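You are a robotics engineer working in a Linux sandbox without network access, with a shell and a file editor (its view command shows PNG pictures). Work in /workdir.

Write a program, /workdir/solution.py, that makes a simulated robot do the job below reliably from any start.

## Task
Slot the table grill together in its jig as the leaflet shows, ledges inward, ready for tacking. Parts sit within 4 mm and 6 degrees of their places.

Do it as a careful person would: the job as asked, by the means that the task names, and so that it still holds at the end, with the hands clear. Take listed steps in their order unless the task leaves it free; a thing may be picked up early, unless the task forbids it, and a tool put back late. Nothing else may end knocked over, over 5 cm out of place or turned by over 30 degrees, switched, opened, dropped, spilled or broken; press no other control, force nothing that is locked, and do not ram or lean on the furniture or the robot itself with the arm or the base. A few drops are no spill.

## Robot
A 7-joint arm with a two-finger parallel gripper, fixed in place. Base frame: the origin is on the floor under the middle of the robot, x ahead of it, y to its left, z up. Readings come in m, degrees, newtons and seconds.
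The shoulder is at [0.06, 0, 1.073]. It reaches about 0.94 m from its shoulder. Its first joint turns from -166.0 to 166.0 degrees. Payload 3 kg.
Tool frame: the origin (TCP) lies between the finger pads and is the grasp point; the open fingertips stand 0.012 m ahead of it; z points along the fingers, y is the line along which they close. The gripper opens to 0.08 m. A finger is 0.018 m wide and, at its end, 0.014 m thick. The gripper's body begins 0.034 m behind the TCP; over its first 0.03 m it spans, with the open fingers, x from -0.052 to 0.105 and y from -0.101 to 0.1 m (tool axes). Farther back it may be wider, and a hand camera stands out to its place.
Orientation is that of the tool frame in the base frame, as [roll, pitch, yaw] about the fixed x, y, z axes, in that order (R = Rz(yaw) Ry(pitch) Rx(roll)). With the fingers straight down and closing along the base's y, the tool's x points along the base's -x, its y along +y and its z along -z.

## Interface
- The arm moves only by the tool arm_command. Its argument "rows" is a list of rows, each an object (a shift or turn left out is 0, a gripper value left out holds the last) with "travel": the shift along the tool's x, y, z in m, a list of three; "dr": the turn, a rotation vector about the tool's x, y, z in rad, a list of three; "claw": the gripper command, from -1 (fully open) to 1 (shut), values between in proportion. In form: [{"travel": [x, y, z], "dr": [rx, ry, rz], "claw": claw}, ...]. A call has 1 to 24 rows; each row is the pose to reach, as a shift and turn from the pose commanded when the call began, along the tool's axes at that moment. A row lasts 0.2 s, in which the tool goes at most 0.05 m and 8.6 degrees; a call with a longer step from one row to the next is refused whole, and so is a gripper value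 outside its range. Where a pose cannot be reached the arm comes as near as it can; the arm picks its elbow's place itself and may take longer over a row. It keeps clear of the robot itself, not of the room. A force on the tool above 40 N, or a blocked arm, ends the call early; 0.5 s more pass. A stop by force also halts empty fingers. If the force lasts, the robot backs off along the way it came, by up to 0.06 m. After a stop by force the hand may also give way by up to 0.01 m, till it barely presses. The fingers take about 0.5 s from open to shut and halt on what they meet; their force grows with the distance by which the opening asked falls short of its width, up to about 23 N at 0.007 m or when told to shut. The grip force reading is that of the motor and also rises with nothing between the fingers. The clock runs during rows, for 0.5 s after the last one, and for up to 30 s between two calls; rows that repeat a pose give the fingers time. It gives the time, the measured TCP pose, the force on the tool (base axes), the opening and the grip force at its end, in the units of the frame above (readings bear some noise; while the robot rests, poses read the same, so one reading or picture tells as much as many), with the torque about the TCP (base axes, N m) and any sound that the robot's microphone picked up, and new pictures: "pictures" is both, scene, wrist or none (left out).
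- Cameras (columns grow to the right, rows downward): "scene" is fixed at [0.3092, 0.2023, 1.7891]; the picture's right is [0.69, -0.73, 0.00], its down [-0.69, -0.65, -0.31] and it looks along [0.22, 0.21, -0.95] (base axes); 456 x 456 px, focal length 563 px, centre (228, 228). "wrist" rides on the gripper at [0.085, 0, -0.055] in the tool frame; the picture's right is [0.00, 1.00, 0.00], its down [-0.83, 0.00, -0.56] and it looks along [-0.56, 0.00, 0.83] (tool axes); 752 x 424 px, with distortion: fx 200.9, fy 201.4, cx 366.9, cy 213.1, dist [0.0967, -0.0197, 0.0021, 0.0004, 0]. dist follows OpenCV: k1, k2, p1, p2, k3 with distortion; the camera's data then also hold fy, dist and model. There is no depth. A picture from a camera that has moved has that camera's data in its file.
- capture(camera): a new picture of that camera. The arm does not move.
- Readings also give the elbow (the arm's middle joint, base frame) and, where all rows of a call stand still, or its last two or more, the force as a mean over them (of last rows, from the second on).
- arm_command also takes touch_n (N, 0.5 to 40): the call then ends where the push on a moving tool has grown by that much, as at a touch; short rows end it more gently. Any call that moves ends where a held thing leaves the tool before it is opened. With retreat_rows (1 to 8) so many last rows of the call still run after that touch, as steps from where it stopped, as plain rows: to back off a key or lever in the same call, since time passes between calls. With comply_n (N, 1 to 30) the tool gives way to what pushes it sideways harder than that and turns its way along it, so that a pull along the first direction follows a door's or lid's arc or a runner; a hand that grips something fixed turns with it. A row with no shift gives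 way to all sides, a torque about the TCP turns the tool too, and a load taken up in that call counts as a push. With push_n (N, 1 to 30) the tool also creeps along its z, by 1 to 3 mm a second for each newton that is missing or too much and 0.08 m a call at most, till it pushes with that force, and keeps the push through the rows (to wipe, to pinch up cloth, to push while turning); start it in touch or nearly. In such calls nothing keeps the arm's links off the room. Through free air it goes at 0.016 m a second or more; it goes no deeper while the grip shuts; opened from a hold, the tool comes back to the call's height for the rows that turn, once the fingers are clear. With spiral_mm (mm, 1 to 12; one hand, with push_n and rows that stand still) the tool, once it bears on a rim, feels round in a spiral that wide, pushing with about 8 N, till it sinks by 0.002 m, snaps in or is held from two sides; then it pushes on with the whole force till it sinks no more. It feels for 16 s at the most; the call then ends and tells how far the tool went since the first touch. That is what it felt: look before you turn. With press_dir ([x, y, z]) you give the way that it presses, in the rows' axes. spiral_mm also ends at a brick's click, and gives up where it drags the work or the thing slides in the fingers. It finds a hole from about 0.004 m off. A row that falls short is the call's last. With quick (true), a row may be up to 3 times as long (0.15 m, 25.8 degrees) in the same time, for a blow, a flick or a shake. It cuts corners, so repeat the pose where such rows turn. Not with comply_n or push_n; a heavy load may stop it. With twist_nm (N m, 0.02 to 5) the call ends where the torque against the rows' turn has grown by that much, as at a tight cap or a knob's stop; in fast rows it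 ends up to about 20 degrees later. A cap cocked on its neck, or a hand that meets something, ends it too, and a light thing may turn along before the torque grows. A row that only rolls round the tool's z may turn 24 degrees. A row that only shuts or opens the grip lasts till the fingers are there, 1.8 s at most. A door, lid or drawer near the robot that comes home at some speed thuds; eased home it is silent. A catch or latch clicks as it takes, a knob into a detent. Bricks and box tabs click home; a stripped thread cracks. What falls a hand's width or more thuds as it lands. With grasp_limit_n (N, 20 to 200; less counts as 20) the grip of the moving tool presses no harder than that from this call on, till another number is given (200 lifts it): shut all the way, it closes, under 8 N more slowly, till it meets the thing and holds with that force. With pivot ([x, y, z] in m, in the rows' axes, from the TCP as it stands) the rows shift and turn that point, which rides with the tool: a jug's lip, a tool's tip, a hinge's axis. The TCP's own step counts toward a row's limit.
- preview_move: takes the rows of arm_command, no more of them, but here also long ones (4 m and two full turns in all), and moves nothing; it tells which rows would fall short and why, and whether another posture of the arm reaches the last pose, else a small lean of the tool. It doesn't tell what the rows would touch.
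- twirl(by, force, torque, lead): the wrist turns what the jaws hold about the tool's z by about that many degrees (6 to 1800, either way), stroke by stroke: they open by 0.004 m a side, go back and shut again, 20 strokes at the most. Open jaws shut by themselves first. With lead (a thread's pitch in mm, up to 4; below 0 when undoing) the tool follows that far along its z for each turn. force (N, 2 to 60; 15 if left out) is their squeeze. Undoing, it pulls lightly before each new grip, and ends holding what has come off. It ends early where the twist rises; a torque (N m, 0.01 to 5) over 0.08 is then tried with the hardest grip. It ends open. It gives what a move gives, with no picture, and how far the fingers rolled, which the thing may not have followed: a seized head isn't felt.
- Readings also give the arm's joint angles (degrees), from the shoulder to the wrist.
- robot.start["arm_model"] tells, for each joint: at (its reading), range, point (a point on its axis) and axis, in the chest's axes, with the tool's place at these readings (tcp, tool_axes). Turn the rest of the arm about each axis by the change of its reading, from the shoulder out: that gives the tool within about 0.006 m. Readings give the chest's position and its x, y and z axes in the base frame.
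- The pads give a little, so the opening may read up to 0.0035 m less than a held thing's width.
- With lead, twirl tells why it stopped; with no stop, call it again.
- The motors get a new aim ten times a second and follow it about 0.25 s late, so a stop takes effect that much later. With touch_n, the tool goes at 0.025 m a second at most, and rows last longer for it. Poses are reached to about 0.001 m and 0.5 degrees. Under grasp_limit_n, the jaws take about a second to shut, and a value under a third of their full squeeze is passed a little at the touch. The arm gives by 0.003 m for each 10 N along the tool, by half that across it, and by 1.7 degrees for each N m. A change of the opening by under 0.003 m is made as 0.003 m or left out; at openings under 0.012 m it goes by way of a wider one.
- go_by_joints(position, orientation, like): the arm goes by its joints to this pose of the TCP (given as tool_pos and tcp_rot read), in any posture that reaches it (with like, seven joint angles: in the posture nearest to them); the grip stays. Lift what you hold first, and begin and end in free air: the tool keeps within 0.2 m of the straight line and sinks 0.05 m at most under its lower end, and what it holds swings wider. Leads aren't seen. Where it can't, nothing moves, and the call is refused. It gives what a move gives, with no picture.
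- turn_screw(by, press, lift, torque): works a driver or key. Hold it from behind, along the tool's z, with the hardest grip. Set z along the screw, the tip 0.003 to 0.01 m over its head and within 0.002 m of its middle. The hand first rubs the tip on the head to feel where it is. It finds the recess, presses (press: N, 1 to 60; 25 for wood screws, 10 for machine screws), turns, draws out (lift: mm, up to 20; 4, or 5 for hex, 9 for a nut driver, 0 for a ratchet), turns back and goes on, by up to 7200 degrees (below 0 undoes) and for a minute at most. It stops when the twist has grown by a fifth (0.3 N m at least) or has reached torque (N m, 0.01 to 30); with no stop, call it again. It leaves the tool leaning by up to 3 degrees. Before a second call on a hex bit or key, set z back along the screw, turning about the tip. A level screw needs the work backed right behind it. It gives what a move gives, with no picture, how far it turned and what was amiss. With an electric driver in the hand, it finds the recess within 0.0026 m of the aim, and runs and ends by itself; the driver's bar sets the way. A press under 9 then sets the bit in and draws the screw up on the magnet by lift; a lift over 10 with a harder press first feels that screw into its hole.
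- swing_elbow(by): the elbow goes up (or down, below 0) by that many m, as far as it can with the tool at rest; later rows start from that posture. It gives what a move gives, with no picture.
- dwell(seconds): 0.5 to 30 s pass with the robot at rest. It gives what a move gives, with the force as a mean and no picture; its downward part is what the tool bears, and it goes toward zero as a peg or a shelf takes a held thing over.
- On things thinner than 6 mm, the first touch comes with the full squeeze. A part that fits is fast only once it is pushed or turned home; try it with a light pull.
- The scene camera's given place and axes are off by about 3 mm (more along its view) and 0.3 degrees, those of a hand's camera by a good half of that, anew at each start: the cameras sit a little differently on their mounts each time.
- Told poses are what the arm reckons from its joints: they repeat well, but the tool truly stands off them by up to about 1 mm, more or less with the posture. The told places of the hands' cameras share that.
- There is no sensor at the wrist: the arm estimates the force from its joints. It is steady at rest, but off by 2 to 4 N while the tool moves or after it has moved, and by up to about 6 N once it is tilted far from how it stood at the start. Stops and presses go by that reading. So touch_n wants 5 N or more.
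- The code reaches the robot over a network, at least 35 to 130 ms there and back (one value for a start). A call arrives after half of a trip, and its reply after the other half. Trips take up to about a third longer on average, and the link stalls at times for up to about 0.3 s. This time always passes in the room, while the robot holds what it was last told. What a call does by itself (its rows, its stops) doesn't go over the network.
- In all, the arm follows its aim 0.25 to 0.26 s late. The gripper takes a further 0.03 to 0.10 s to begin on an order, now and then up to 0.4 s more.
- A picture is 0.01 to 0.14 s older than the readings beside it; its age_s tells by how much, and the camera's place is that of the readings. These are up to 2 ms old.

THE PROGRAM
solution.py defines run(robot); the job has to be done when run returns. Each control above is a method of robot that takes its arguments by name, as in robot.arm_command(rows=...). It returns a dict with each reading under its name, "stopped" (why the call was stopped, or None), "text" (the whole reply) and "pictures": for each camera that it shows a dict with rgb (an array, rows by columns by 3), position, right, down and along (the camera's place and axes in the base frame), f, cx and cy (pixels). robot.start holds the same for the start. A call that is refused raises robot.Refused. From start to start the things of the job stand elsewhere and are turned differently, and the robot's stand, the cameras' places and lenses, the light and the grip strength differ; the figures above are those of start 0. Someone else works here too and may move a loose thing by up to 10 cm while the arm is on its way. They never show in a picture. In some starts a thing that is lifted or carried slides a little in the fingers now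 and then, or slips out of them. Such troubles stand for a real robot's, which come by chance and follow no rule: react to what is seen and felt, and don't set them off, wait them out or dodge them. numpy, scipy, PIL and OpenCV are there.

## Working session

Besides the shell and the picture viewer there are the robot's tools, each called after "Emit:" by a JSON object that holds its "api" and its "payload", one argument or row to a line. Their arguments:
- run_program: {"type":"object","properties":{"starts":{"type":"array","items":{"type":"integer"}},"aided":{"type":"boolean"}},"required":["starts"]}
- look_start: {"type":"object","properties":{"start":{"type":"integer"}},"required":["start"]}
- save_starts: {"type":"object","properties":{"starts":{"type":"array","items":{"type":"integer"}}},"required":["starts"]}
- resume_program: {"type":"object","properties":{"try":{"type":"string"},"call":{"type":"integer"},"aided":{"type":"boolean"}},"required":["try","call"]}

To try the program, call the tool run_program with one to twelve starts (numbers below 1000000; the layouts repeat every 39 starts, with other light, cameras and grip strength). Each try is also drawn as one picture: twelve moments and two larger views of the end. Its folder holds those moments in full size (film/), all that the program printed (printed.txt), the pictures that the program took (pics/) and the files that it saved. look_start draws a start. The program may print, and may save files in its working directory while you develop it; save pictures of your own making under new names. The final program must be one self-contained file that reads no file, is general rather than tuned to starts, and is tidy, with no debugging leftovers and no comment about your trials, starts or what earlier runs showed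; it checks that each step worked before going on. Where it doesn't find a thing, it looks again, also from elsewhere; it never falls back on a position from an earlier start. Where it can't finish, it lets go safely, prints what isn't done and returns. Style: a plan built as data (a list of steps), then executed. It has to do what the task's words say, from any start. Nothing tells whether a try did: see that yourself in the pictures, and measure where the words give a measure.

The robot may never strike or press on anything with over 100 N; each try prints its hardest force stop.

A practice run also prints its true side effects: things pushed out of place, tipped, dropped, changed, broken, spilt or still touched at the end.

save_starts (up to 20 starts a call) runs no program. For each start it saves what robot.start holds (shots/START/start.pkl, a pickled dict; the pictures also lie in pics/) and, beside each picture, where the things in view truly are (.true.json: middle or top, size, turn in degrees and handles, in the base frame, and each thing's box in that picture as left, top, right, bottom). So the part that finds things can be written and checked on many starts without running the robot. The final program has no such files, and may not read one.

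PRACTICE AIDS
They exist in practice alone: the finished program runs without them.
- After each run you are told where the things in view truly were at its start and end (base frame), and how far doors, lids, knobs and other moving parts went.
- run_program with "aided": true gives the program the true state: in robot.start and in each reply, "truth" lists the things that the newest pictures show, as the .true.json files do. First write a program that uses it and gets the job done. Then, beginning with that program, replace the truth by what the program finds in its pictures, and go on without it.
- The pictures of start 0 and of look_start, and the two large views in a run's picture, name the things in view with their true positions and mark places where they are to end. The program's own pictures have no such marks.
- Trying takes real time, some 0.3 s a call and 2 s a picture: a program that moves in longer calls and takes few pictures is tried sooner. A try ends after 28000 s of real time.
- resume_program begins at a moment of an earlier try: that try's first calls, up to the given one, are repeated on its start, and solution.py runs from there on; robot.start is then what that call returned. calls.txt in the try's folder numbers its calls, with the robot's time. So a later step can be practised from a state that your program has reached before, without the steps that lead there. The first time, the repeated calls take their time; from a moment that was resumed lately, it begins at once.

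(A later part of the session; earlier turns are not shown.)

```bash
cd /workdir; cat src/30_find.py
```

```text
# ---------------------------------------------------------------- finding things

BENCH_HEIGHT = 740


def guess_jig(view):
    """The jig's rough pose in the base frame from its four yellow blocks, or None."""
    red, green, blue = cv2.GaussianBlur(view.rgb.astype(np.float32), None, 0.8).transpose(2, 0, 1) + 4
    yellow = (green > 1.9 * blue) & (green > 0.6 * red) & (green < 1.1 * red) & (green > 25)
    rows, columns = np.nonzero(yellow)
    if len(rows) < 50:
        return None
    points = view.ground(rows, columns, BENCH_HEIGHT + 18)[:, :2]
    cells = np.round(points[norm(points, axis=1) < 1000] / 3).astype(int) + 340
    plan = np.zeros((680, 680), np.uint8)
    plan[cells[:, 1], cells[:, 0]] = 1
    plan = cv2.morphologyEx(plan, cv2.MORPH_CLOSE, np.ones((5, 5)))
    stats, middles = cv2.connectedComponentsWithStats(plan)[2:]
    blocks = (middles[(stats[:, 4] > 35) & (stats[:, 4] < 300)] - 340) * 3
    corners = np.array(list(itertools.product((70, -70), (80, -80))), float)
    best, least = None, 30
    for a, b in itertools.permutations(blocks, 2):
        T = pose(np.r_[(a + b) / 2, BENCH_HEIGHT], heading(a - b) - heading(corners[0]))
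        misses = norm(apply(T, np.c_[corners, np.zeros(4)])[:, None, :2] - blocks, axis=2).min(1)
        if misses.sum() < least and T[:2, 0] @ T[:2, 3] > 0:
            best, least = T, misses.sum()
    return best


CELL = 1.5
GLINT_HEIGHT = 2.0
RACK_FLOOR = 6
LEAST_SCORE = 0.17
CARD_SLOPE, CARD_WIDTH = 2.8, 250
LOW_LEVELS = [(2, 0), (8, 22)]
ALL_LEVELS = LOW_LEVELS + [(36, 46), (50, 62), (85, 270)]
ON_BENCH = (8, 8, 0.3, 0.3, 0.3, 5)
STANDING = (8, 5, 1, 3, 1, 3)


def mean(layer, length, width=CELL, x=0, y=0):
    """Means over a box of this length and width that lies (x, y) off each cell."""
    odd = [2 * int(size / CELL / 2) + 1 for size in (width, length)]
    return np.roll(cv2.blur(layer, odd), (-round(x / CELL), -round(y / CELL)), (0, 1))


def bar(layer, length, width, full):
    """How well a light bar of this size along x stands out from both its sides, all along it."""
    smooth = mean(layer, 12)
    sides = [np.min([mean(smooth, CELL, y=side * (width / 2 + k)) for k in (1, 2.5, 4)], 0) for side in (1, -1)]
    ridge = np.clip((mean(smooth, CELL, width / 2) - 1.3 * np.maximum(np.maximum(*sides), 0)) / full, -0.3, 1)
    thirds = [mean(ridge, length / 3, x=k * length / 3) for k in (-1, 0, 1)]
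    return (np.mean(thirds, 0) + np.min(thirds, 0)) / 2


def steel(layer):
    return layer[..., 2] - layer[..., 0]


def redness(layer):
    return 1 - (layer[..., 1] + 0.05) / (layer[..., 0] + 0.05)


def depth_in(outline, points):
    """How far points lie inside a convex outline."""
    inward = unit(np.roll(outline, -1, 0) - outline)[:, ::-1] * (1, -1)
    inward *= np.sign(np.sum(inward * (outline.mean(0) - outline), 1))[:, None]
    return (points @ inward.T - np.sum(inward * outline, 1)).min(-1)


def solidity(views, thing):
    """The share of a thing's surface at which no view shows bare wood."""
    points = thing.cloud[::11]
    through = np.zeros(len(points), bool)
    for view in views:
        pixels, inside = view.project(points)
        columns, rows = np.round(pixels[inside]).astype(int).T
        through[inside] |= cv2.erode(view.bare, np.ones((5, 5)))[rows, columns] > 0
    return 1 - through.mean()


def trace_rod(views, T, others, slack=20):
    """Fit a rod by its light body, for its glints would mislead a fit by single edges."""
    along, across = span(99, 1.5), span(13, 0.5)
    body = abs(along) < 70
    masks = [view.covered([thing for thing in others if thing.shape not in FIXTURES]) for view in views]
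    for reach in (5, 4, 3, 2):
        normal, pull = np.diag([1, 0.05, 0.05, 100, 0.05, 0.05]), np.zeros(6)
        profile, cover = np.zeros(len(along)), np.full(len(along), 1e-3)
        for view, mask in zip(views, masks):
            axis = apply(T, np.outer(along, (1, 0, 0)))
            side = unit(np.cross(T[:3, 0], T[:3, 3] - view.eye))
            pixels, inside = view.project(axis[:, None] + across[:, None] * side)
            pixels = pixels.astype(np.float32)
            inside = (inside & (cv2.remap(mask, pixels, None, cv2.INTER_NEAREST) == 0))[:, 10:-10].all(1)
            tint = cv2.remap(view.tint, pixels, None, cv2.INTER_LINEAR)
            strip = np.sqrt(np.clip(steel(tint), 0.03, 0.8))
            rise = np.roll(strip, -3, 1) - np.roll(strip, 3, 1)
            left, right = np.roll(rise, 10, 1), -np.roll(rise, -10, 1)
            sharpness = inside * (150 / norm(axis - view.eye, axis=1)) ** 2
            ridge = np.minimum(strip[:, 26] - strip[:, 10:17].min(1), strip[:, 26] - strip[:, 36:43].min(1))
            profile, cover = profile + sharpness * np.clip(ridge / 0.2, 0, 1), cover + sharpness
            for piece in np.array_split(np.flatnonzero(body), 7):
                if inside[piece].all():
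                    match = np.sqrt(np.maximum(left[piece].mean(0), 0) * np.maximum(right[piece].mean(0), 0))
                    match = (match * (abs(across) <= reach)) ** 4
                    weight = min(match.max() ** 0.25 / 0.2, 1) * sharpness[piece].mean()
                    row = screw(axis[piece].mean(0)[None], side[None], T)[0]
                    normal += weight * np.outer(row, row)
                    pull += weight * row * (match @ across) / (match.sum() + 1e-12)
        step = np.linalg.solve(normal, pull)
        seen = profile / cover
        shifts = span(slack, 0.25)
        evidence = (seen - np.median(seen[body]) / 2) * (cover > 0.05)
        fits = np.clip((75 - abs(along - shifts[:, None])) / 3 + 0.5, 0, 1) @ evidence
        step[0] = shifts[np.argmax(fits - 0.01 * abs(shifts))]
        T = T @ nudge(step)
    T = shifted(level_rod(T), z=-GLINT_HEIGHT * (len(views) > 1))
    T = shifted(T, z=max(0, 5 - T[2, 3] + 75 * abs(T[2, 0])))
    return Thing(ROD, centre_rod(views, T, others, 9 if slack else 6), seen[body].mean())


def centre_rod(views, T, others=(), reach=9):
    """Put a rod right along its axis, by where the shading of its body stops at either end."""
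    along, turn, shifts = np.arange(62 - reach, 82 + reach, 0.25), np.radians(span(45, 7.5)), span(reach, 0.25)
    total = -1e-3 * abs(shifts)
    for view, end in itertools.product(views, (1, -1)):
        sight = unit(apply(inv(T), view.eye) - (75 * end, 0, 0))
        facing = unit(sight * (0, 1, 1))
        ring = 5 * (np.outer(np.cos(turn), facing) + np.outer(np.sin(turn), np.cross((1, 0, 0), facing)))
        points = apply(T, np.outer(end * along, (1, 0, 0))[:, None] + ring)
        pixels, inside = view.project(points)
        if abs(sight[0]) > 0.75 or not inside[along < 79].all() or any(
                hidden(points[::8, 6], view.eye, thing.mesh).any() for thing in (view.fingers, *others)):
            continue
        strip = np.sqrt(cv2.remap(view.colour, pixels.astype(np.float32), None, cv2.INTER_LINEAR) + 5)
        differs = norm(strip - strip[along < 72 - reach].mean(0), axis=2).mean(1)
        contrast = differs[along > 76].mean()
        on_rod = np.clip(1 - differs / (0.45 * contrast), -1, 0.5) * inside.all(1)
        weight = (norm(pixels[-1, 6] - pixels[0, 6]) / np.ptp(along)) ** 2 * min(contrast / 2.5, 1)
        total += weight * np.interp(74.3 + end * shifts, along, np.cumsum(on_rod))
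    return T @ pose((shifts[np.argmax(total)], 0, 0))


def level_rod(T):
    """The same rod with its y axis level."""
    return pose(T[:3, 3], heading(T[:3, 0]), -np.degrees(np.arcsin(T[2, 0])))


def nearest_views(views, point, count):
    return sorted((view for view in views if view.project(point)[1]), key=lambda view: norm(view.eye - point))[:count]


def apart(parts, things):
    """Of these parts, the surest first, those that are well seen, rest on something and are in nothing else."""
    kept = []
    for part in sorted(parts, key=lambda part: -part.score):
        gaps = cKDTree(np.vstack([thing.cloud for thing in (*things, *kept)])).query(part.cloud[::3])[0]
        twin = any(other.shape is part.shape and cKDTree(other.cloud).query(part.cloud[::9])[0].mean() < 5
                   for other in (*things, *kept))
        rests = part.cloud[:, 2].min() < 30 or gaps.min() < 5
        if part.score > (0.5 if part.shape is ROD else LEAST_SCORE) and rests and not twin and np.mean(gaps < 1.5) < 0.2:
            kept.append(part)
    return kept


def slits(rack):
    """The poses of plates that stand in the rack."""
    return [rack.pose @ pose((0, y, RACK_FLOOR)) for y in SLITS]


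class Map:
    """The bench as seen from above, put together from views for any height."""

    def __init__(self, views, middle, half, known=(), see_through=FIXTURES):
        self.views, self.known, self.layers = views, known, {}
        self.cells = np.dstack(np.meshgrid(*(m + span(h, CELL) for m, h in zip(middle, half)), indexing='ij'))
        self.masks = [view.covered([thing for thing in known if thing.shape not in see_through]) for view in views]

    def samples(self, height):
        """For each view the pixels of the cells at this height, and how much the view counts there."""
        points = np.dstack([self.cells, np.full(self.cells.shape[:2], height)])
        for view, mask in zip(self.views, self.masks):
            pixels, inside = view.project(points)
            pixels = pixels.astype(np.float32)
            inside &= cv2.remap(mask, pixels, None, cv2.INTER_NEAREST) == 0
            sharpness = (200 * (view.eye[2] - height) / np.sum((points - view.eye) ** 2, 2)) ** 4
            yield view, pixels, (inside * sharpness).astype(np.float32)

    def layer(self, height):
        if height not in self.layers:
            total, weights = np.float32(1e-6), np.float32(1e-6)
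            for view, pixels, weight in self.samples(height):
                total = total + cv2.remap(view.tint, pixels, None, cv2.INTER_LINEAR) * weight[..., None]
                weights = weights + weight
            self.layers[height] = total / weights[..., None]
        return self.layers[height]

    def sightings(self, height):
        """The cells at this height through which some view sees bare wood, and those where one sees else."""
        bare = other = False
        for view, pixels, weight in self.samples(height):
            wood = cv2.remap(view.bare, pixels, None, cv2.INTER_NEAREST) > 0
            bare, other = bare | wood & (weight > 0.002), other | ~wood & (weight > 0.0002)
        return bare, other

    def bench(self):
        """The corners of the bench top, to which the jig is bolted square."""
        red, green, blue = self.layer(0).transpose(2, 0, 1)
        wood = (green > 0.55) & (green > 0.9 * red) & (blue < 1.2 * red)
        (near, far), (right, left) = (np.flatnonzero(count > count.max() / 4)[[0, -1]]
                                      for count in (wood.sum(1), wood.sum(0)))
        return self.cells[[near, near, far, far], [right, left, left, right]]

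    def clutter(self, bench, levels):
        """Points on whatever else stands on the bench; levels pairs heights to look at with heights to assume."""
        filled, heights = depth_in(bench, self.cells) > 6, np.zeros(self.cells.shape[:2])
        for rack in (thing for thing in self.known if thing.shape is PLATE_RACK):
            filled &= depth_in(cv2.convexHull(np.float32(rack.cloud[:, :2]))[:, 0], self.cells) < -20
        for level, top in levels:
            bare, other = self.sightings(level)
            filled &= ~bare & (other | (level > 20))
            cores = cv2.morphologyEx(filled.astype(np.uint8), cv2.MORPH_OPEN, np.ones((5, 5)))
            filled &= cv2.dilate(cores, np.ones((5, 5) if level < 20 else (1, 1))) > 0
            heights[filled] = top
        for outline in cv2.findContours(np.uint8(heights > 40), cv2.RETR_EXTERNAL, cv2.CHAIN_APPROX_SIMPLE)[0]:
            if CELL * np.ptp(outline[:, 0, 0]) > CARD_WIDTH:
                card = cv2.fillConvexPoly(np.zeros(heights.shape, np.uint8), cv2.convexHull(outline), 1) > 0
                heights[card] = CARD_SLOPE * CELL * np.cumsum(card, 0)[card] + 15
        points = [lifted(self.cells[::2, ::2][heights[::2, ::2] > 0], 'xy', 12)]
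        for level in (4, 12, *range(21, 270, 8)):
            solid = (heights >= level).astype(np.uint8)
            rim = self.cells[solid > cv2.erode(solid, np.ones((3, 3)))]
            points.append(lifted(rim[::1 if level < 25 else 3], 'xy', level))
        return np.vstack(points)

    def sweep(self, feature, respond, heights, turns, least, apart, most):
        """Poses at which respond(), tried at all these heights and turns, peaks above least."""
        shape = self.cells.shape[:2]
        size = int(np.hypot(*shape))
        best, found = np.zeros(shape, np.float32), np.zeros((*shape, 2))
        for height in heights:
            layer = feature(self.layer(height))
            for turn in turns:
                warp = cv2.getRotationMatrix2D((shape[1] / 2, shape[0] / 2), -turn, 1)
                warp[:, 2] += (size - shape[1]) / 2, (size - shape[0]) / 2
                response = cv2.warpAffine(respond(cv2.warpAffine(layer, warp, (size, size))), warp, shape[::-1],
                                          flags=cv2.INTER_LINEAR | cv2.WARP_INVERSE_MAP)
                found[response > best] = height, turn
                best = np.maximum(best, response)
        poses = []
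        while best.max() > least and len(poses) < most:
            cell = np.unravel_index(np.argmax(best), shape)
            poses.append(pose(np.r_[self.cells[cell], found[cell][0]], found[cell][1]))
            best[(abs((self.cells - self.cells[cell]) @ poses[-1][:2, :2]) < apart).all(2)] = 0
        return poses

    def nearest(self, T, count=5):
        return nearest_views(self.views, T[:3, 3], count)

    def settle(self, guesses, steps, spread):
        """The best fit around these guesses, marked down where bare wood shows through steel."""
        views = self.nearest(guesses[0].pose)
        guesses = [better for guess in guesses for better in search(views, guess, steps, self.known)]
        thing = best_fit(views, guesses, spread, self.known, reaches=(3, 2, 1.5))
        if thing.shape is not ROD_RACK:
            thing.score *= np.clip((solidity(views, thing) - 0.55) / 0.25, 0, 1)
        return thing

    def rods(self):
        rods = []
        for T in self.sweep(steel, lambda layer: bar(layer, 150, 10, 0.3), (5, 11, 17, 22), range(0, 180, 3),
                            0.22, (100, 9), 10):
            rod = trace_rod(self.nearest(T, 7), T, [*self.known, *rods])
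            if rod.score > 0.5:
                rods.append(rod)
        return rods

    def handles(self):
        def feature(layer):
            return np.dstack([np.clip((redness(layer) - 0.1) / 0.12, 0, 1), np.clip(steel(layer) / 0.2, 0, 1)])

        def respond(layer):
            red, grey = layer[..., 0].copy(), layer[..., 1].copy()
            ends = mean(red, 14, 10, 44, 46) + mean(red, 14, 10, 44, -46)
            return (mean(red, 16, 66, 44) - ends - mean(red, 6, 66, 25)) * (0.6 + 0.4 * mean(grey, 34, 26, 11))

        steps = lattice(span(6, 1.5), span(6, 1.5), rz=span(9, 3))
        poses = self.sweep(feature, respond, [14], range(0, 360, 6), 0.45, (110, 45), 4)
        return [self.settle([Thing(HANDLE, shifted(T, z=-14))], steps, ON_BENCH) for T in poses]

    def charcoal_plates(self):
        def respond(layer):
            rim = [mean(layer, 140, 6, y=side * 51) - mean(layer, 140, 6, y=side * 62) for side in (1, -1)]
            rim += [mean(layer, 6, 100, side * 71) - mean(layer, 6, 100, side * 82) for side in (1, -1)]
            return np.mean(rim, 0) * mean(layer, 130, 24)

        steps = lattice(span(4.5, 1.5), span(4.5, 1.5), rz=span(4, 1))
        poses = self.sweep(lambda layer: np.clip(steel(layer) / 0.2, 0, 1), respond, [3], range(0, 180, 4),
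                           0.35, (90, 90), 2)
        return [self.settle([Thing(CHARCOAL, shifted(T, z=-3))], steps, ON_BENCH) for T in poses]

    def plate_racks(self):
        """The plate rack, found by the light top edge of a plate that stands in it."""
        plates = []
        for shape in (END, SIDE):
            length, height = np.ptp(shape.cloud, axis=0)[[0, 2]]
            for T in self.sweep(steel, lambda layer: bar(layer, length, 3, 0.15), [RACK_FLOOR + height],
                                range(0, 180, 3), 0.15, (150, 15), 10):
                if solidity(self.nearest(T), Thing(shape, shifted(T, z=-height))) > 0.6:
                    plates.append(self.standing(shape, shifted(T, z=-height)))
        racks = []
        for plate in sorted(plates, key=lambda plate: -plate.score)[:1]:
            for slit in SLITS:
                guess = Thing(PLATE_RACK, pose(apply(plate.pose, (0, -slit, 0)) * (1, 1, 0), heading(plate.pose[:, 0])))
                guess.score = np.mean([max(self.standing(shape, T).score for shape in (END, SIDE)) for T in slits(guess)])
                racks.append(guess)
        return racks

    def standing(self, shape, T):
        steps = lattice(span(36, 1.5), span(3, 1.5), rz=span(1, 1))
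        return self.settle([Thing(shape, T @ pose(yaw=turn)) for turn in (0, 180)[:1 + (shape is END)]], steps, STANDING)

    @cached_property
    def racked_plates(self):
        """For each slit of the rack the plate that fits there best."""
        return [max((self.standing(shape, T) for shape in (END, SIDE)), key=lambda plate: plate.score)
                for rack in self.known if rack.shape is PLATE_RACK for T in slits(rack)]

    def rod_racks(self):
        def respond(layer):
            return np.minimum(*(mean(layer, 9, 175, x) - (mean(layer, 6, 175, x - 12) + mean(layer, 6, 175, x + 12)) / 2
                                for x in (55, -55)))

        steps = lattice(span(4.5, 1.5), span(15, 1.5), rz=span(2, 1))
        poses = self.sweep(lambda layer: np.clip(redness(layer) / 0.1, 0, 1), respond, [17], range(0, 180, 3),
                           0.2, (150, 150), 2)
        return [self.settle([Thing(ROD_RACK, shifted(T, z=-17))], steps, ON_BENCH) for T in poses]

    def find(self, shape):
        """The things of this shape that lie or stand as they are meant to, the surest first."""
        finders = {ROD: self.rods, HANDLE: self.handles, CHARCOAL: self.charcoal_plates, ROD_RACK: self.rod_racks,
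                   PLATE_RACK: self.plate_racks}
        things = finders[shape]() if shape in finders else self.racked_plates
        return sorted((thing for thing in things if thing.shape is shape and thing.score > LEAST_SCORE),
                      key=lambda thing: -thing.score)
```

```bash
cd /workdir; cat src/20_views.py src/35_volume.py
```

```text
# ---------------------------------------------------------------- pictures

MOUNT = pose((85, 0, -55.3), pitch=-34.21) @ pose(yaw=90)
CLEAR_ROWS = 398


def camera_axes(picture):
    return Rotation.from_matrix(np.array([picture[k] for k in ('right', 'down', 'along')]).T).as_matrix()


def hidden(points, eye, mesh):
    """Which points lie behind a face of the mesh."""
    rays, corners = points - eye, mesh - eye
    walls = np.cross(corners, np.roll(corners, -1, 1))
    volume = np.sum(walls[:, 0] * corners[:, 2], 1)
    a, b, c = (rays @ (walls[:, k] * np.sign(volume)[:, None]).T for k in range(3))
    nearer = (a + b + c) * (1 - 0.6 / norm(rays, axis=1))[:, None] > abs(volume) + 1e-9
    return ((a >= 0) & (b >= 0) & (c >= 0) & nearer).any(1)


class View:
    """A picture with its camera's pose, and the fingers that stand in it."""

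    def __init__(self, picture, camera, tool=None, gap=80):
        self.rgb, self.camera, self.tool, self.gap = picture['rgb'], camera, tool, gap
        self.focal = np.array([picture['f'], picture.get('fy', picture['f'])])
        self.centre = np.array([picture['cx'], picture['cy']])
        self.distortion = np.array(picture.get('dist', np.zeros(5)), float)

    @property
    def eye(self):
        return self.camera[:3, 3]

    @cached_property
    def colour(self):
        return self.rgb.astype(np.float32)

    @cached_property
    def rays(self):
        """The direction of each pixel, in the camera's axes."""
        matrix = np.array([[self.focal[0], 0, self.centre[0]], [0, self.focal[1], self.centre[1]], [0, 0, 1]])
        pixels = np.indices(self.rgb.shape[:2], np.float32)[::-1].reshape(2, -1).T
        flat = cv2.undistortPoints(pixels[:, None], matrix, self.distortion).reshape(*self.rgb.shape[:2], 2)
        return np.insert(flat, 2, 1, 2)

    @cached_property
    def tint(self):
        """Each pixel's colour as a multiple of that of the bench's wood."""
        pixels, inside = self.project(lattice(range(-240, 130, 6), range(-360, 340, 6))[:, :3])
        red, green, blue = samples = self.colour[tuple(np.round(pixels[inside]).astype(int).T[::-1])].T
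        wooden = (red > 1.2 * blue) & (green > 0.7 * red) & (green > 1.08 * blue) & (red > 35)
        wooden &= blue < 1.15 * red * np.percentile((blue / (red + 1))[wooden] if wooden.any() else 1, 30)
        return self.colour / np.median(samples.T[wooden] if wooden.any() else [(90, 70, 50)], 0).astype(np.float32)

    @cached_property
    def bare(self):
        """The pixels that show the bench's wood."""
        red, green, blue = cv2.GaussianBlur(self.tint, None, 0.7).transpose(2, 0, 1) + 0.05
        return ((blue < 1.2 * red) & (green > 0.92 * red)).astype(np.uint8)

    @cached_property
    def fingers(self):
        return Thing(draw_fingers(self.gap), self.tool)

    def project(self, points):
        """Pixels of points, and whether they are in the picture."""
        local = apply(inv(self.camera), points)
        depth = np.maximum(local[..., 2], 0.1)
        x, y = local[..., 0] / depth, local[..., 1] / depth
        k1, k2, p1, p2 = self.distortion[:4]
        r2 = np.minimum(x * x + y * y, 4)
        gain = 1 + k1 * r2 + k2 * r2 * r2
        bent = np.stack([x * gain + 2 * p1 * x * y + p2 * (r2 + 2 * x * x),
                         y * gain + 2 * p2 * x * y + p1 * (r2 + 2 * y * y)], -1)
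        pixels = np.clip(bent * self.focal + self.centre, -4000, 4000)
        inside = (depth > 10) & (r2 < 3) & (pixels > 5).all(-1)
        return pixels, inside & (pixels < (self.rgb.shape[1] - 6, CLEAR_ROWS)).all(-1)

    def ground(self, rows, columns, height):
        """Where the rays of pixels meet a level plane."""
        rays = self.rays[rows, columns] @ self.camera[:3, :3].T
        return self.eye + rays * ((height - self.eye[2]) / np.minimum(rays[:, 2:], -1e-3))

    def covered(self, things):
        """The pixels that the fingers or these things fill."""
        mask = np.zeros(self.rgb.shape[:2], np.uint8)
        for thing in (self.fingers, *things):
            corners, inside = self.project(thing.mesh)
            for face in np.round(corners[inside.any(1)]).astype(np.int32):
                cv2.fillConvexPoly(mask, face, 1)
        return cv2.dilate(mask, np.ones((5, 5)))

    def outline(self, thing, others=(), spacing=4):
        """Points and directions along the edges of a thing that this view shows."""
        lines = apply(thing.pose, thing.shape.lines(apply(inv(thing.pose), self.eye)))
        length = norm(np.diff(self.project(lines)[0], axis=1)[:, 0], axis=1)
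        counts = np.where(length > 1.2, np.clip(np.round(length / spacing), 1, 80), 0).astype(int)
        lines = np.repeat(lines, counts, 0)
        along = np.concatenate([(np.arange(n) + 0.5) / max(n, 1) for n in counts])[:, None]
        points = lines[:, 0] + along * (lines[:, 1] - lines[:, 0])
        seen = self.project(points)[1]
        for blocker in (thing, self.fingers, *others):
            seen[seen] = ~hidden(points[seen], self.eye, blocker.mesh)
        return points[seen], unit(lines[seen, 1] - lines[seen, 0])

    def match(self, points, directions, reach):
        """For edge points: the way to the picture's edge, its weight, and the pixels per mm moved."""
        pixels = self.project(points)[0]
        along = unit(self.project(points + 0.1 * directions)[0] - pixels)
        across = along[:, ::-1] * (-1, 1)
        slope = np.sum((self.project(points[:, None] + 0.01 * np.eye(3))[0] - pixels[:, None])
                       * across[:, None], -1) / 0.01
        steps = span(np.ceil(reach) + 2, 0.5)
        line = pixels[:, None] + steps[:, None] * across[:, None]
        profile = sum(cv2.remap(self.colour, (line + k * along[:, None]).astype(np.float32), None, cv2.INTER_CUBIC)
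                      for k in (-1, 0, 1)) / 3
        change = norm(profile[:, 2:] - profile[:, :-2], axis=2) * 4.6 / np.sqrt(profile.mean((1, 2)) + 10)[:, None]
        before, here, after = change[:, :-2], change[:, 1:-1], change[:, 2:]
        strength = np.where((here >= before) & (here > after) & (here > 4), here, 0)
        way = steps[2:-2] + 0.25 * (before - after) / np.minimum(before - 2 * here + after, -1e-6) * (strength > 0)
        best = np.argmax(np.minimum(strength, 40) * np.exp(-0.5 * (way / (0.6 * reach)) ** 2), 1)[:, None]
        way, strength = np.take_along_axis(way, best, 1)[:, 0], np.take_along_axis(strength, best, 1)[:, 0]
        weight = np.minimum(strength / 12, 1) * (abs(way) < reach) / (1 + (way / (0.4 * reach)) ** 2)
        return way, weight, slope

    @cached_property
    def edges(self):
        """For eight directions, how clearly an edge runs that way near each pixel."""
        smooth = cv2.GaussianBlur(16 * np.sqrt(self.colour + 8), None, 0.7)
        dx, dy = cv2.Sobel(smooth, -1, 1, 0) / 4, cv2.Sobel(smooth, -1, 0, 1) / 4
        maps = []
        for turn in np.arange(8) * np.pi / 8:
            across = norm(dy * np.cos(turn) - dx * np.sin(turn), axis=2)
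            along = norm(dx * np.cos(turn) + dy * np.sin(turn), axis=2)
            clear = np.clip((across - 1.5 * along - 3) / 25, 0, 1).astype(np.float32)
            maps.append(cv2.GaussianBlur(clear, None, 1.1).astype(np.float16))
        return np.array(maps)


def screw(points, slope, T):
    """Pixels per mm and per degree that the frame T moves, carrying the points."""
    return np.c_[slope @ T[:3, :3], np.radians(np.cross(points - T[:3, 3], slope) @ T[:3, :3])]


def refine(views, thing, spread, others=(), reaches=(4, 3, 2, 1.5)):
    """Fit a thing's edges to the views; spread says how far each of its six freedoms may be off."""
    stiffness = 1 / np.square(spread, dtype=float)
    T, weights = thing.pose, []
    for reach in reaches:
        normal, pull, weights = np.diag(stiffness), -stiffness * offset(thing.pose, T), [np.zeros(10)]
        for view in views:
            points, directions = view.outline(Thing(thing.shape, T), others)
            if len(points):
                way, weight, slope = view.match(points, directions, reach)
                rows = screw(points, slope, T)
                normal, pull = normal + rows.T @ (rows * weight[:, None]), pull + rows.T @ (weight * way)
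                weights.append(weight)
        T = T @ nudge(np.linalg.solve(normal, pull))
    return Thing(thing.shape, T, np.concatenate(weights).mean())


def search(views, thing, steps, others=(), keep=2, pivot=(0, 0, 0)):
    """The few distinct steps about a pivot in the thing that lay its edges best on those of the views."""
    turns = Rotation.from_rotvec(np.radians(steps[:, 3:])).as_matrix().transpose(0, 2, 1)
    frame, total = thing.pose @ pose(pivot), np.zeros(len(steps))
    for view in views:
        points, directions = view.outline(thing, others)
        some = np.random.default_rng(0).permutation(len(points))[:160]
        local = apply(inv(frame), np.stack([points[some], points[some] + 0.1 * directions[some]]))
        for part in np.array_split(np.arange(len(steps)), len(steps) // 1000 + 1):
            pixels, inside = view.project(apply(frame, local[:, None] @ turns[part] + steps[part, None, :3]))
            run = pixels[1] - pixels[0]
            way = np.round(np.arctan2(run[..., 1], run[..., 0]) * 8 / np.pi).astype(int) % 8
            at = np.round(pixels[0]).astype(int) * inside[0, ..., None]
            total[part] += np.sum(view.edges[way, at[..., 1], at[..., 0]] * inside[0], 1, dtype=float)
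    grain = np.array([np.diff(np.unique(axis)).max(initial=0) for axis in steps.T])
    best = []
    for _ in range(keep):
        step = steps[np.argmax(total)]
        best.append(Thing(thing.shape, frame @ nudge(step) @ inv(pose(pivot))))
        total[(abs(steps - step) <= 1.5 * grain).all(1)] = -1
    return best


def search_edge_on(view, thing, steps, pivot):
    """For a held part that shows edge-on: the step that lays its corners best on the marks along it."""
    points, directions = view.outline(thing, spacing=2)
    marks = apply(inv(thing.pose), points[abs(directions @ thing.pose[:3, 1]) > 0.95])
    marks = marks[abs(marks[:, 1]) < 1.6] * (1, 0, 1)
    marks = marks[np.unique(np.round(marks), axis=0, return_index=True)[1]]
    light = cv2.GaussianBlur(np.log(view.colour + 15), None, 0.7)
    change = cv2.GaussianBlur(np.sqrt(norm(cv2.Sobel(light, -1, 0, 1), axis=2)), None, 0.6, sigmaY=1.2) - 0.45
    turns = Rotation.from_rotvec(np.radians(steps[:, 3:])).as_matrix().transpose(0, 2, 1)
    pixels, inside = view.project(apply(thing.pose, (marks - pivot) @ turns + pivot + steps[:, None, :3]))
    at = np.round(pixels).astype(int) * inside[..., None]
    scores = np.sum(change[at[..., 1], at[..., 0]] * inside, 1) / max(len(marks), 2)
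    return steps[np.argmax(scores - abs(steps) @ (0.008, 0, 0.001, 0, 0.008, 0))]


def best_fit(views, guesses, spread, others=(), **options):
    return max((refine(views, guess, spread, others, **options) for guess in guesses), key=lambda t: t.score)


def calibrate(views, jig):
    """The jig's pose and the hand camera's pose on the tool that agree with all views."""
    stiffness = 1 / np.square(np.r_[50, 50, 20, 0.02, 0.02, 10, 3, 3, 3, 0.3, 0.3, 0.3, [0.35] * 3 * len(views)])
    state = np.zeros(len(stiffness))
    for reach in (7, 6, 5, 4, 3, 2, 1.5, 1.5):
        normal, pull, scores = np.diag(stiffness), -stiffness * state, []
        T = jig @ nudge(state[:6])
        for i, view in enumerate(views):
            own = slice(12 + 3 * i, 15 + 3 * i)
            view.camera = shifted(view.tool, *state[own]) @ MOUNT @ nudge(state[6:12])
            points, directions = view.outline(Thing(JIG, T))
            if not len(points):
                raise Trouble('the jig is not in view')
            way, weight, slope = view.match(points, directions, reach)
            rows = np.zeros((len(way), len(state)))
            rows[:, :6], rows[:, 6:12] = screw(points, slope, T), -screw(points, slope, view.camera)
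            rows[:, own] = -slope
            normal, pull = normal + rows.T @ (rows * weight[:, None]), pull + rows.T @ (weight * way)
            scores.append(weight.mean())
        state += np.linalg.solve(normal, pull)
    return Thing(JIG, jig @ nudge(state[:6]), np.median(scores)), MOUNT @ nudge(state[6:12])


VOXEL = 5


def hemisphere(count):
    """Directions spread evenly over the upper half of a sphere."""
    height, turn = (np.arange(count) + 0.5) / count, np.arange(count) * np.pi * (3 - np.sqrt(5))
    return np.c_[np.sqrt(1 - height ** 2) * np.cos(turn), np.sqrt(1 - height ** 2) * np.sin(turn), height]


def attitudes(count, spins):
    """Rotations that point the z axis in so many ways and turn about it by these angles."""
    ups = np.vstack([hemisphere(count // 2), -hemisphere(count // 2)])
    angles = [(heading(up), np.degrees(np.arccos(up[2])), spin) for up in ups for spin in spins]
    return Rotation.from_euler('ZYZ', angles, degrees=True).as_matrix()


def thinned(points, spacing):
    """Indices of points that keep this far apart."""
    tree, free, kept = cKDTree(points), np.ones(len(points), bool), []
    for index in range(len(points)):
        if free[index]:
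            kept.append(index)
            free[tree.query_ball_point(points[index], spacing)] = False
    return kept


WAYS = hemisphere(48)
BARE, RED = len(WAYS), len(WAYS) + 1
PAIRS = np.triu_indices(3)


@cache
def probes(shape):
    """Points of a shape, the way its edge runs at each, the layer to ask where there is none, and weights."""
    lines = [*shape.edge_table[:, :2], *(cylinder[:2] for cylinder in shape.cylinders)]
    lines = sorted((line for line in lines if norm(line[1] - line[0]) > 7), key=lambda line: -norm(line[1] - line[0]))
    marks = np.array([np.r_[a + share * (b - a), unit(b - a)] for a, b in lines
                      for share in np.linspace(0, 1, 2 * int(norm(b - a) / 10) + 3)[1::2]])
    marks = marks[thinned(np.c_[marks[:, :3], 9 * abs(marks[:, 3:])], 7)]
    groups = [(marks[:, :3], -1, 1)]
    if shape not in (PLATE_RACK, ROD_RACK):
        groups.append((shape.cloud[::-1][thinned(shape.cloud[::-1], 12 if shape in (ROD, HANDLE) else 22)], BARE, -0.2))
    if shape is HANDLE:
        groups.append((lattice([44], span(30, 10), [11])[:, :3], RED, 0.2))
    points = np.vstack([group[0] for group in groups])
    ways = np.vstack([marks[:, 3:], np.zeros((len(points) - len(marks), 3))])
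    layers, weights = np.array([(layer, weight / len(group)) for group, layer, weight in groups for _ in group]).T
    return points, ways, layers.astype(int), weights.astype(np.float32)


def best_distinct(things, spacing, most):
    """The best of these things, leaving out each that nearly coincides with a better one."""
    things = sorted(things, key=lambda thing: -thing.score)[:1000]
    if not things:
        return []
    shape = things[0].shape
    marks = [np.r_[apply(thing.pose, shape.middle), (thing.pose[:3, :3] * shape.cloud.std(0) @ thing.pose[:3, :3].T).flat,
                   5 * thing.pose[:3, 2] * (shape is not ROD), 5 * thing.pose[:3, 1] * (shape in (END, HANDLE))]
             for thing in things]
    return [things[index] for index in thinned(np.array(marks), spacing)[:most]]


class Volume:
    """For each cell of a box: how clearly the views show an edge that runs each way, bare wood, or red."""

    def __init__(self, views, low, high, known, clutter):
        self.views, self.known, self.low = views, known, np.array(low, float)
        cells = np.stack(np.meshgrid(*map(np.arange, low, high, [VOXEL] * 3), indexing='ij'), -1).transpose(2, 0, 1, 3)
        total, weights = np.zeros((8, *cells.shape[:3]), np.float32), 1e-3
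        for view in views:
            pixels, inside = view.project(cells.reshape(-1, *cells.shape[2:]))
            signs = [cv2.remap(sign, pixels.astype(np.float32), None, cv2.INTER_LINEAR)
                     for sign in self.signs(view, clutter)]
            *signs, free = np.reshape(signs, (9, *cells.shape[:3]))
            weight = inside.reshape(free.shape) * free * np.minimum(200 / norm(cells - view.eye, axis=3), 1.2) ** 3
            total, weights = total + np.array(signs) * weight.astype(np.float32), weights + weight
        total /= weights + 0.2
        forms = (WAYS[:, PAIRS[0]] * WAYS[:, PAIRS[1]] * np.where(PAIRS[0] == PAIRS[1], 1, 2)).astype(np.float32)
        layers = (*(np.maximum(np.tensordot(form, total[:6], 1), 0) ** 1.5 for form in forms), *total[6:])
        self.cells = np.array([(200 * ndimage.gaussian_filter(layer, 0.6)).astype(np.int16) for layer in layers])

    def signs(self, view, clutter):
        """Pictures of the edges that nothing known accounts for, of bare wood, of red, and of the clear view."""
        smooth = cv2.GaussianBlur(16 * np.sqrt(view.colour + 8), None, 0.8)
        dx, dy = cv2.Sobel(smooth, -1, 1, 0) / 4, cv2.Sobel(smooth, -1, 0, 1) / 4
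        xx, xy, yy = (cv2.GaussianBlur((a * b).sum(2), None, 0.7) for a, b in ((dx, dx), (dx, dy), (dy, dy)))
        change, turn = np.hypot(xx - yy, 2 * xy) ** 0.5, np.arctan2(2 * xy, xx - yy) / 2
        columns, rows = np.indices(turn.shape, np.float32)[::-1]
        beside = [cv2.remap(change, columns + k * np.cos(turn), rows + k * np.sin(turn), cv2.INTER_LINEAR)
                  for k in (1, -1)]
        explained = view.covered([thing for thing in self.known if thing.shape in (ROD, HANDLE)])
        for points in (clutter, *(view.outline(thing, self.known, 2)[0] for thing in self.known)):
            pixels, inside = view.project(points)
            for pixel in np.round(pixels[inside]).astype(int).tolist():
                cv2.circle(explained, pixel, 4 if points is clutter else 2, 1, -1)
        strength = np.clip((change - 4) / 8, 0, 1) * (change >= np.maximum(*beside)) * (1 - explained)
        normal = unit(np.cross(view.rays, np.dstack([-np.sin(turn), np.cos(turn), 0 * turn])))
        run, normal = (v @ np.float32(view.camera[:3, :3].T) for v in (unit(np.cross(normal, view.rays)), normal))
        density = np.maximum(cv2.GaussianBlur(strength, None, 2.2), 0.14)
        forms = [cv2.GaussianBlur(strength * (run[..., a] * run[..., b] - 2 * normal[..., a] * normal[..., b]), None, 2.2)
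                 / density for a, b in zip(*PAIRS)]
        red = np.clip((redness(cv2.blur(view.tint, (3, 3))) - 0.1) / 0.12, 0, 1) * (1 - explained)
        return np.float32([*forms, cv2.erode(view.bare, np.ones((7, 7))), red, 1 - view.covered(())])

    def scan(self, shape, turns, heights):
        """For each rotation the places that the cells speak for most, with the lowest point between these heights."""
        points, ways, layers, weights = probes(shape)
        first, last = (np.array(heights) - self.low[2]).astype(int) // VOXEL
        found = []
        for turn in turns:
            spots = points @ turn.T
            corner = spots.min(0) - (0, 0, first * VOXEL)
            steps = np.round((spots - corner) / VOXEL).astype(int)
            a, b, c = np.minimum(np.roll(self.cells.shape[1:], -1) - steps.max(0), (999, 999, last - first + 1))
            if min(a, b, c) < 1:
                continue
            which = np.where(layers < 0, abs(ways @ turn.T @ WAYS.T).argmax(1), layers)
            scores = sum(weight * sum(self.cells[k, z:z + c, x:x + a, y:y + b] for k, (x, y, z)
                                      in zip(which[weights == weight], steps[weights == weight]))
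                         for weight in np.unique(weights))
            for _ in range(1 if len(turns) > 200 else 4):
                z, x, y = np.unravel_index(scores.argmax(), scores.shape)
                found.append(Thing(shape, placed(self.low - corner + VOXEL * np.array([x, y, z]), turn), scores.max()))
                scores[:, max(x - 3, 0):x + 4, max(y - 3, 0):y + 4] = -999
        return found

    def polish(self, thing, spread):
        """Shift and turn a thing by ever smaller random steps to where the cells speak for it most."""
        points, ways, layers, weights = probes(thing.shape)
        T, random = thing.pose @ pose(thing.shape.middle), np.random.default_rng(0)
        for scale in (1, 0.7, 0.5, 0.3):
            steps = scale * np.minimum(spread, 4) * random.normal(size=(150, 6)) * (np.arange(150) > 0)[:, None]
            turns = Rotation.from_rotvec(np.radians(steps[:, 3:])).as_matrix().transpose(0, 2, 1)
            x, y, z = ((apply(T, (points - thing.shape.middle) @ turns + steps[:, None, :3]) - self.low) / VOXEL).T
            which = np.where(layers < 0, abs(ways @ T[:3, :3].T @ WAYS.T).argmax(1), layers)[:, None] + 0 * x
            scores = weights @ ndimage.map_coordinates(self.cells, (which, z, x, y), float, order=1)
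            T = T @ nudge(steps[scores.argmax()])
        return Thing(thing.shape, T @ pose(-thing.shape.middle), scores.max())

    def guesses(self, shape, turns, heights, spread, flips, most):
        """The few distinct poses of a shape that the cells speak for most."""
        found = best_distinct(self.scan(shape, turns, heights), 15, 30)
        middle = pose(shape.middle)
        found = [self.polish(Thing(shape, thing.pose @ middle @ flip @ inv(middle)), spread)
                 for thing in found for flip in flips]
        return best_distinct(found, 7, most)


ANYHOW = (6, 6, 6, 8, 8, 8)


def settle_anyhow(views, guess, known):
    """Fit a part to the views in all six freedoms."""
    views = nearest_views(views, apply(guess.pose, guess.shape.middle), 6)
    if guess.shape is ROD:
        return trace_rod(views, guess.pose, known)
    near = [-2.5, 0, 2.5]
    guesses = search(views, guess, lattice(*[near] * 6), known, 1, guess.shape.middle)
    thing = best_fit(views, [guess, *guesses], ANYHOW, known, reaches=(5, 4, 3, 2, 1.5))
    thing.score *= np.clip((solidity(views, thing) - 0.55) / 0.25, 0, 1)
    return thing


def strays(views, shape, middle, half, known, clutter):
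    """Parts of this shape that lie anyhow in an area."""
    volume = Volume(views, (*np.subtract(middle, half), -2), (*np.add(middle, half), 170), known, clutter)
    if shape is ROD:
        turns, flips = [pose(yaw=heading(way), pitch=-np.degrees(np.arcsin(way[2])))[:3, :3] for way in hemisphere(500)], []
    else:
        turns = attitudes(110, range(0, 360, 20)) if shape is HANDLE else attitudes(260, range(0, 360, 12))[:3900]
        flips = [pose(roll=180), pose(pitch=180), pose(yaw=180)][:3 if shape is END else 1]
    guesses = volume.guesses(shape, turns, (-2, 118), ANYHOW, [np.eye(4), *flips], 10)
    return [settle_anyhow(views, guess, known) for guess in guesses]
```

```bash
cd /workdir; cat dev/t_log.py dev/d.py dev/sub.py dev/L.sh
```

```text
# ======== development tail
import pickle,time,functools,traceback
np.set_printoptions(suppress=True,precision=1,linewidth=190)
LOG=[]; VIEWS=[]; STACK=[]; STATE={}
def pack(v):
    return dict(png=cv2.imencode('.png',v.rgb)[1],camera=v.camera,tool=v.tool,gap=v.gap,pic=dict(f=v.focal[0],fy=v.focal[1],cx=v.centre[0],cy=v.centre[1],dist=v.distortion))
SHAPES=dict(JIG=JIG,END=END,SIDE=SIDE,CHARCOAL=CHARCOAL,ROD=ROD,HANDLE=HANDLE,ROD_RACK=ROD_RACK,PLATE_RACK=PLATE_RACK)
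def sname(sh): return next(k for k,v in SHAPES.items() if v is sh)
def fp(T): return '('+' '.join(f'{v:.1f}' for v in T[:3,3])+' | '+' '.join(f'{v:.1f}' for v in Rotation.from_matrix(T[:3,:3]).as_euler('ZYX',degrees=True))+')'
def ft(T): return 'tool'+fp(T@DOWN)
def fmt(a):
    if isinstance(a,Thing): return f'{sname(a.shape)}{fp(a.pose)}s{a.score:.2f}'
    if isinstance(a,Grasp): return f'G{fp(a.pose@DOWN)} o{a.opening} c{a.cost:.1f}'
    if isinstance(a,np.ndarray) and a.shape==(4,4): return fp(a)
    if isinstance(a,(list,tuple)): return '['+', '.join(fmt(x) for x in a)+']'
    if isinstance(a,View): return f'v{getattr(a,"n","?")}'
    if isinstance(a,(float,np.floating)): return f'{a:.2f}'
    if isinstance(a,Room): return 'room'
    return str(a)
def log(*a):
    job=STATE.get('job'); LOG.append(f"{job.arm.reading['t'] if job else 0:6.1f} c{STATE.get('calls',0):<4d}"+' '*len(STACK)+' '.join(str(x) for x in a))
def things_of(job):
    f=lambda L:[(sname(t.shape),t.pose.copy(),t.score) for t in L]
    return dict(fixtures=f(job.fixtures),loose=f(job.loose),fitted=[(job.places.index(p),t.pose.copy()) for p,t in job.fitted.items()],held=f([job.held]) if job.held else None)
def wrap(cls,name,enter=True,after=None):
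    if not hasattr(cls,name): return
    old=getattr(cls,name)
    @functools.wraps(old)
    def new(self,*a,**k):
        if enter: log(name,*map(fmt,a),*(f'{x}={fmt(y)}' for x,y in k.items()))
        STACK.append(name); t0=time.process_time()
        try: r=old(self,*a,**k)
        except Exception as e:
            STACK.pop(); log(name,'!!',type(e).__name__,e); raise
        STACK.pop(); dt=time.process_time()-t0
        if r is not None or after or dt>3: log(name,*([] if enter else map(fmt,a)),'->',fmt(r),after(self,*a) if after else '',f'cpu {dt:.0f}' if dt>3 else '')
        return r
    setattr(cls,name,new)
_init=Job.__init__
def init(self,*a,**k): _init(self,*a,**k); STATE['job']=self
Job.__init__=init
_look=Arm.look
def look(self,*a,**k):
    v=_look(self,*a,**k); v.n=len(VIEWS); job=STATE['job']
    VIEWS.append(dict(pack(v),stack=list(STACK),t=self.reading['t'],truth=self.reading.get('truth'),frame=self.frame.copy(),mount=self.mount.copy(),clutter=job.clutter,first_clutter=job.first_clutter,lost=[(sname(t.shape),t.pose) for t in job.lost],**things_of(job)))
    log('look',v.n,ft(v.tool),f'gap {v.gap:.1f}'); return v
Arm.look=look
_cmd=Arm.command
def cmd(self,rows,**o):
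    _cmd(self,rows,**o); STATE['calls']=STATE.get('calls',0)+1; r=self.reading
    if r['stopped'] or 'sound' in r['text'] or 'heard' in r['text']: log('   STOP',(r['stopped'] or '').replace('the force on the tool changed by as much as was asked','touch').split(';')[0],ft(self.tool),'F',r['wrist_force'],f'gap {self.gap:.1f}',[l for l in r['text'].split('\n') if 'sound' in l or 'heard' in l])
    elif STATE.get('verbose',1) and not o.get('pictures'): log('   .',len(rows),ft(self.tool),'F',r['wrist_force'],f"gap {self.gap:.1f} {r['grasp_force']}N J",[int(j) for j in r['joint angles']])
Arm.command=cmd
for n in 'measure_jig survey clear_jig fit take pick put hover lay_aside recover lower mesh_side_plate release check locate feel_to line_up check_grill withdraw drag dip_charcoal_plate plan_drag'.split(): wrap(Job,n)
wrap(Job,'take_stock',False,lambda j,v:'\n'+'\n'.join('              '+fmt(t) for t in j.things))
def true_held(j):
    C={'grill rod':(ROD,(0,0,0)),'grill handle':(HANDLE,(24.5,0,12)),'charcoal plate':(CHARCOAL,(0,0,14)),'end plate':(END,(0,6,52.5)),'side plate':(SIDE,(0,0,32.5))}
    for t in j.arm.reading.get('truth') or []:
        if t['name'] in C and C[t['name']][0] is j.held.shape:
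            e=apply(inv(j.arm.told),np.array(t['centre'])*1000)-apply(j.held.pose,C[t['name']][1])
            if norm(e)<30: return f"true-seen {e} tilt {t['tilt']}"
    return ''
wrap(Job,'read_grip',False,lambda j,*a:fmt(j.held)+' '+true_held(j))
wrap(Job,'inspect',False,lambda j,p,*a:"OK" if p in j.fitted else "NO")
wrap(Job,'plan_grasp',False) if 0 else None
_strays=strays
def strays(views,shape,*a):
    r=_strays(views,shape,*a); log('strays',sname(shape),a[0],fmt(sorted(r,key=lambda t:-t.score)[:3])); return r
_re=Arm.raise_elbow
def re_(self):
    r=self.reading; _re(self)
    if r is not self.reading: STATE['calls']+=1; log('elbow',r['joint angles'],'->',self.reading['joint angles'],self.reading['stopped'],ft(self.tool),'lag',round(self.lag,1))
Arm.raise_elbow=re_
for st in PLAN:
    if hasattr(Job,st.action.__name__): st.action=getattr(Job,st.action.__name__)
_run=run
def run(robot):
    t0=time.process_time()
    try: _run(robot)
    except Exception: print(traceback.format_exc()[-700:])
    job=STATE['job']; print('time',job.arm.reading['t'],'cpu',round(time.process_time()-t0),'views',len(VIEWS),'calls',STATE.get('calls'))
    open('log.txt','w').write('\n'.join(LOG))
    pickle.dump(dict(views=VIEWS,frame=job.arm.frame,mount=job.arm.mount,clutter=job.clutter,bench=job.bench),open('views.pkl','wb'))
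import sys,pickle,glob,time,os; sys.path.insert(0,'/workdir/dev')
from prog import *
import prog
np.set_printoptions(suppress=True,precision=2,linewidth=190)
def unpack(d):
    return View(dict(d['pic'],rgb=cv2.imdecode(d['png'],1)),d['camera'],d['tool'],d['gap'])
def survey(s):
    d=pickle.load(open(sorted(glob.glob(f'/workdir/runs/*_start{s}/survey.pkl'))[-1],'rb')); d['views']=[unpack(v) for v in d['views']]
    j,m=calibrate(d['views'][:7],np.eye(4)); d['frame']=d['frame']@j.pose; d['mount']=m
    for v in d['views']: v.tool=inv(j.pose)@v.tool; v.camera=v.tool@m
    return d
def overlay(view,things,others=(),K=2,crop=True,size=(900,600),gain=1.3):
    im=cv2.convertScaleAbs(cv2.resize(view.rgb[:,:,::-1],None,fx=K,fy=K,interpolation=cv2.INTER_CUBIC),alpha=gain); all_=[]
    for t in things:
        X,D=view.outline(t,[o for o in others if o is not t])
        if not len(X): continue
        w=view.match(X,D,1.5)[1]; uv=view.project(X)[0]; all_.append(uv)
        for q,ww in zip(uv,w): cv2.circle(im,tuple(np.round((q+0.5)*K-0.5).astype(int).tolist()),max(1,K//2),(0,255,0) if ww>0.3 else (0,0,255),-1)
    if crop and all_:
        uv=np.vstack(all_); lo=np.maximum(uv.min(0)-15,0).astype(int)*K; hi=(uv.max(0)+15).astype(int)*K; im=im[lo[1]:hi[1],lo[0]:hi[0]]
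    return fitin(im,size)
def fitin(im,size):
    k=min(size[0]/im.shape[1],size[1]/im.shape[0]); im=cv2.resize(im,None,fx=k,fy=k,interpolation=cv2.INTER_AREA); c=np.zeros((size[1],size[0],3),np.uint8); c[:im.shape[0],:im.shape[1]]=im[:size[1],:size[0]]; return c
def show(ims,n=2,name='a'):
    ims=list(ims)
    while len(ims)%n: ims.append(0*ims[0])
    cv2.imwrite(f'/workdir/v/{name}.png',np.vstack([np.hstack(ims[i:i+n]) for i in range(0,len(ims),n)]))
NAMES={'grill rod':(ROD,(0,0,0)),'grill handle':(HANDLE,(24.5,0,12)),'charcoal plate':(CHARCOAL,(0,0,14)),'end plate':(END,(0,6,52.5)),'side plate':(SIDE,(0,0,32.5))}
def truth_of(d,shape):
    out=[]
    for t in d['truth']:
        if t['name'] in NAMES and NAMES[t['name']][0] is shape: out.append(inv(d['frame'])@pose(np.array(t['centre'])*1000,t.get('yaw',0))@pose(-np.array(NAMES[t['name']][1])))
    return out
def report(d,shape,things):
    TT=truth_of(d,shape); out=[]
    for t in things:
        e=min((offset(T,t.pose) for T in TT),key=lambda e:norm(e[:3]),default=None)
        ok=e is not None and norm(e[:3])<20
        out.append(f"{getattr(t,'strength',0):.2f}/{t.score:.2f}"+(f"[{e[0]:.1f} {e[1]:.1f} {e[2]:.1f} {(heading(t.pose[:,0])-heading(min(TT,key=lambda T:norm(T[:3,3]-t.at))[:,0])+90)%180-90:.1f}]" if ok else f" X({t.at[0]:.0f},{t.at[1]:.0f},{t.at[2]:.0f},{heading(t.pose[:,0]):.0f})"))
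    return f'({len(TT)}) '+'  '.join(out)
class Fake:
    def __init__(s): s.start=pickle.load(open('/workdir/shots/0/start.pkl','rb'))
def job_of(d):
    j=Job(Fake(),[p for _,p in PLACES]); j.arm.frame=d['frame']; j.arm.mount=d['mount']; j.take_stock(d['views']); return j
def planview(j,views,K=1):
    m=Map(views,*BENCH_AREA); im=np.ascontiguousarray(np.clip(m.layer(8)*[120,95,70],0,255).astype(np.uint8)[::-1,::-1,::-1]); top=m.cells[-1,-1]
    px=lambda P:np.round((top-P[:,:2])/CELL).astype(int)
    for z,c in ((21,(0,255,0)),(45,(0,255,255)),(61,(0,128,255)),(101,(0,0,255))):
        q=px(j.clutter[j.clutter[:,2]==z]); im[q[:,0],q[:,1]]=c
    for t in j.things: cv2.polylines(im,[cv2.convexHull(px(t.cloud)[:,::-1].astype(np.int32))],True,(255,0,255))
    cv2.polylines(im,[px(j.bench)[:,::-1].astype(np.int32)],True,(255,255,0))
    return im
SHAPES=dict(JIG=JIG,END=END,SIDE=SIDE,CHARCOAL=CHARCOAL,ROD=ROD,HANDLE=HANDLE,ROD_RACK=ROD_RACK,PLATE_RACK=PLATE_RACK)
def sname(sh): return next(k for k,v in SHAPES.items() if v is sh)
def fp(T): return '('+' '.join(f'{v:.1f}' for v in T[:3,3])+' | '+' '.join(f'{v:.1f}' for v in Rotation.from_matrix(T[:3,:3]).as_euler('ZYX',degrees=True))+')'
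def fmt(a): return f'{sname(a.shape)}{fp(a.pose)}s{a.score:.2f}' if isinstance(a,Thing) else '['+', '.join(map(fmt,a))+']'
class Run:
    def __init__(s,name):
        s.dir=sorted(glob.glob(f'/workdir/runs/{name}' if '_' in str(name) else f'/workdir/runs/*_start{name}'))[-1]
        s.d=pickle.load(open(s.dir+'/views.pkl','rb')); s.raw=s.d['views']; s.frame=s.d['frame']; s.mount=s.d['mount']
    def view(s,n):
        r=s.raw[n]; v=unpack(r); v.tool=inv(s.frame)@r['frame']@v.tool; v.camera=v.tool@s.mount; return v
    def views(s,ns): return [s.view(n) for n in ns]
    def survey(s):
        n=0
        while n<len(s.raw) and s.raw[n]['stack'][0] in('measure_jig','survey') : n+=1
        return s.views([i for i in range(n) if 'spot_jig' not in s.raw[i]['stack']])
    def things(s,n,kinds=('fixtures','loose','fitted')):
        r=s.raw[n]; out=[]
        for k in kinds: out+=[Thing(PLACES[t[0]][1].shape if k=='fitted' else SHAPES[t[0]],t[1]) for t in r[k]]
        return out
    def held(s,n):
        h=s.raw[n]['held'][0]; return Thing(SHAPES[h[0]],s.view(n).tool@h[1])
    def truth(s,n,shape): return truth_of(dict(truth=s.raw[n]['truth'],frame=s.frame),shape)
    def job(s,n):
        j=Job(Fake(),[p for _,p in PLACES]); j.arm.frame=s.frame; j.arm.mount=s.mount; r=s.raw[n]
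        j.fixtures=s.things(n,['fixtures']); j.loose=s.things(n,['loose']); j.fitted={PLACES[i][1]:Thing(PLACES[i][1].shape,T) for i,T in r['fitted']}
        j.clutter=r.get('clutter',s.d['clutter']); j.bench=s.d['bench']; j.arm.aim=s.frame@s.view(n).tool; return j
def sub(f,a,b):
    import glob
    f=glob.glob(f'/workdir/src/{f}*.py')[0]; s=open(f).read(); assert s.count(a)==1,(s.count(a),f,a); open(f,'w').write(s.replace(a,b))
def between(f,a,b,new):
    import glob
    f=glob.glob(f'/workdir/src/{f}*.py')[0]; s=open(f).read(); assert s.count(a)==1,(s.count(a),a); i=s.index(a); j=s.index(b,i+1) if b else len(s); open(f,'w').write(s[:i]+new+s[j:])
#!/bin/bash
# L.sh start pattern [lines] [all]: the log of the newest run of a start from the first line that matches
d=$(ls -d /workdir/runs/*_start$1 | tail -1); [ -d /workdir/runs/$1 ] && d=/workdir/runs/$1
if [ -n "$4" ]; then awk "/$2/&&!f{f=1} f" $d/log.txt | cut -c1-190 | head -${3:-40}
else awk "/$2/&&!f{f=1} f" $d/log.txt | grep -v '  \. \|feel_to\|plan_grasp\|line_up\| -> True  $\|> None  cpu\| release$\| hover \| check \| locate [A-Z]\| take \| lower ' | cut -c1-190 | head -${3:-40}; fi
```

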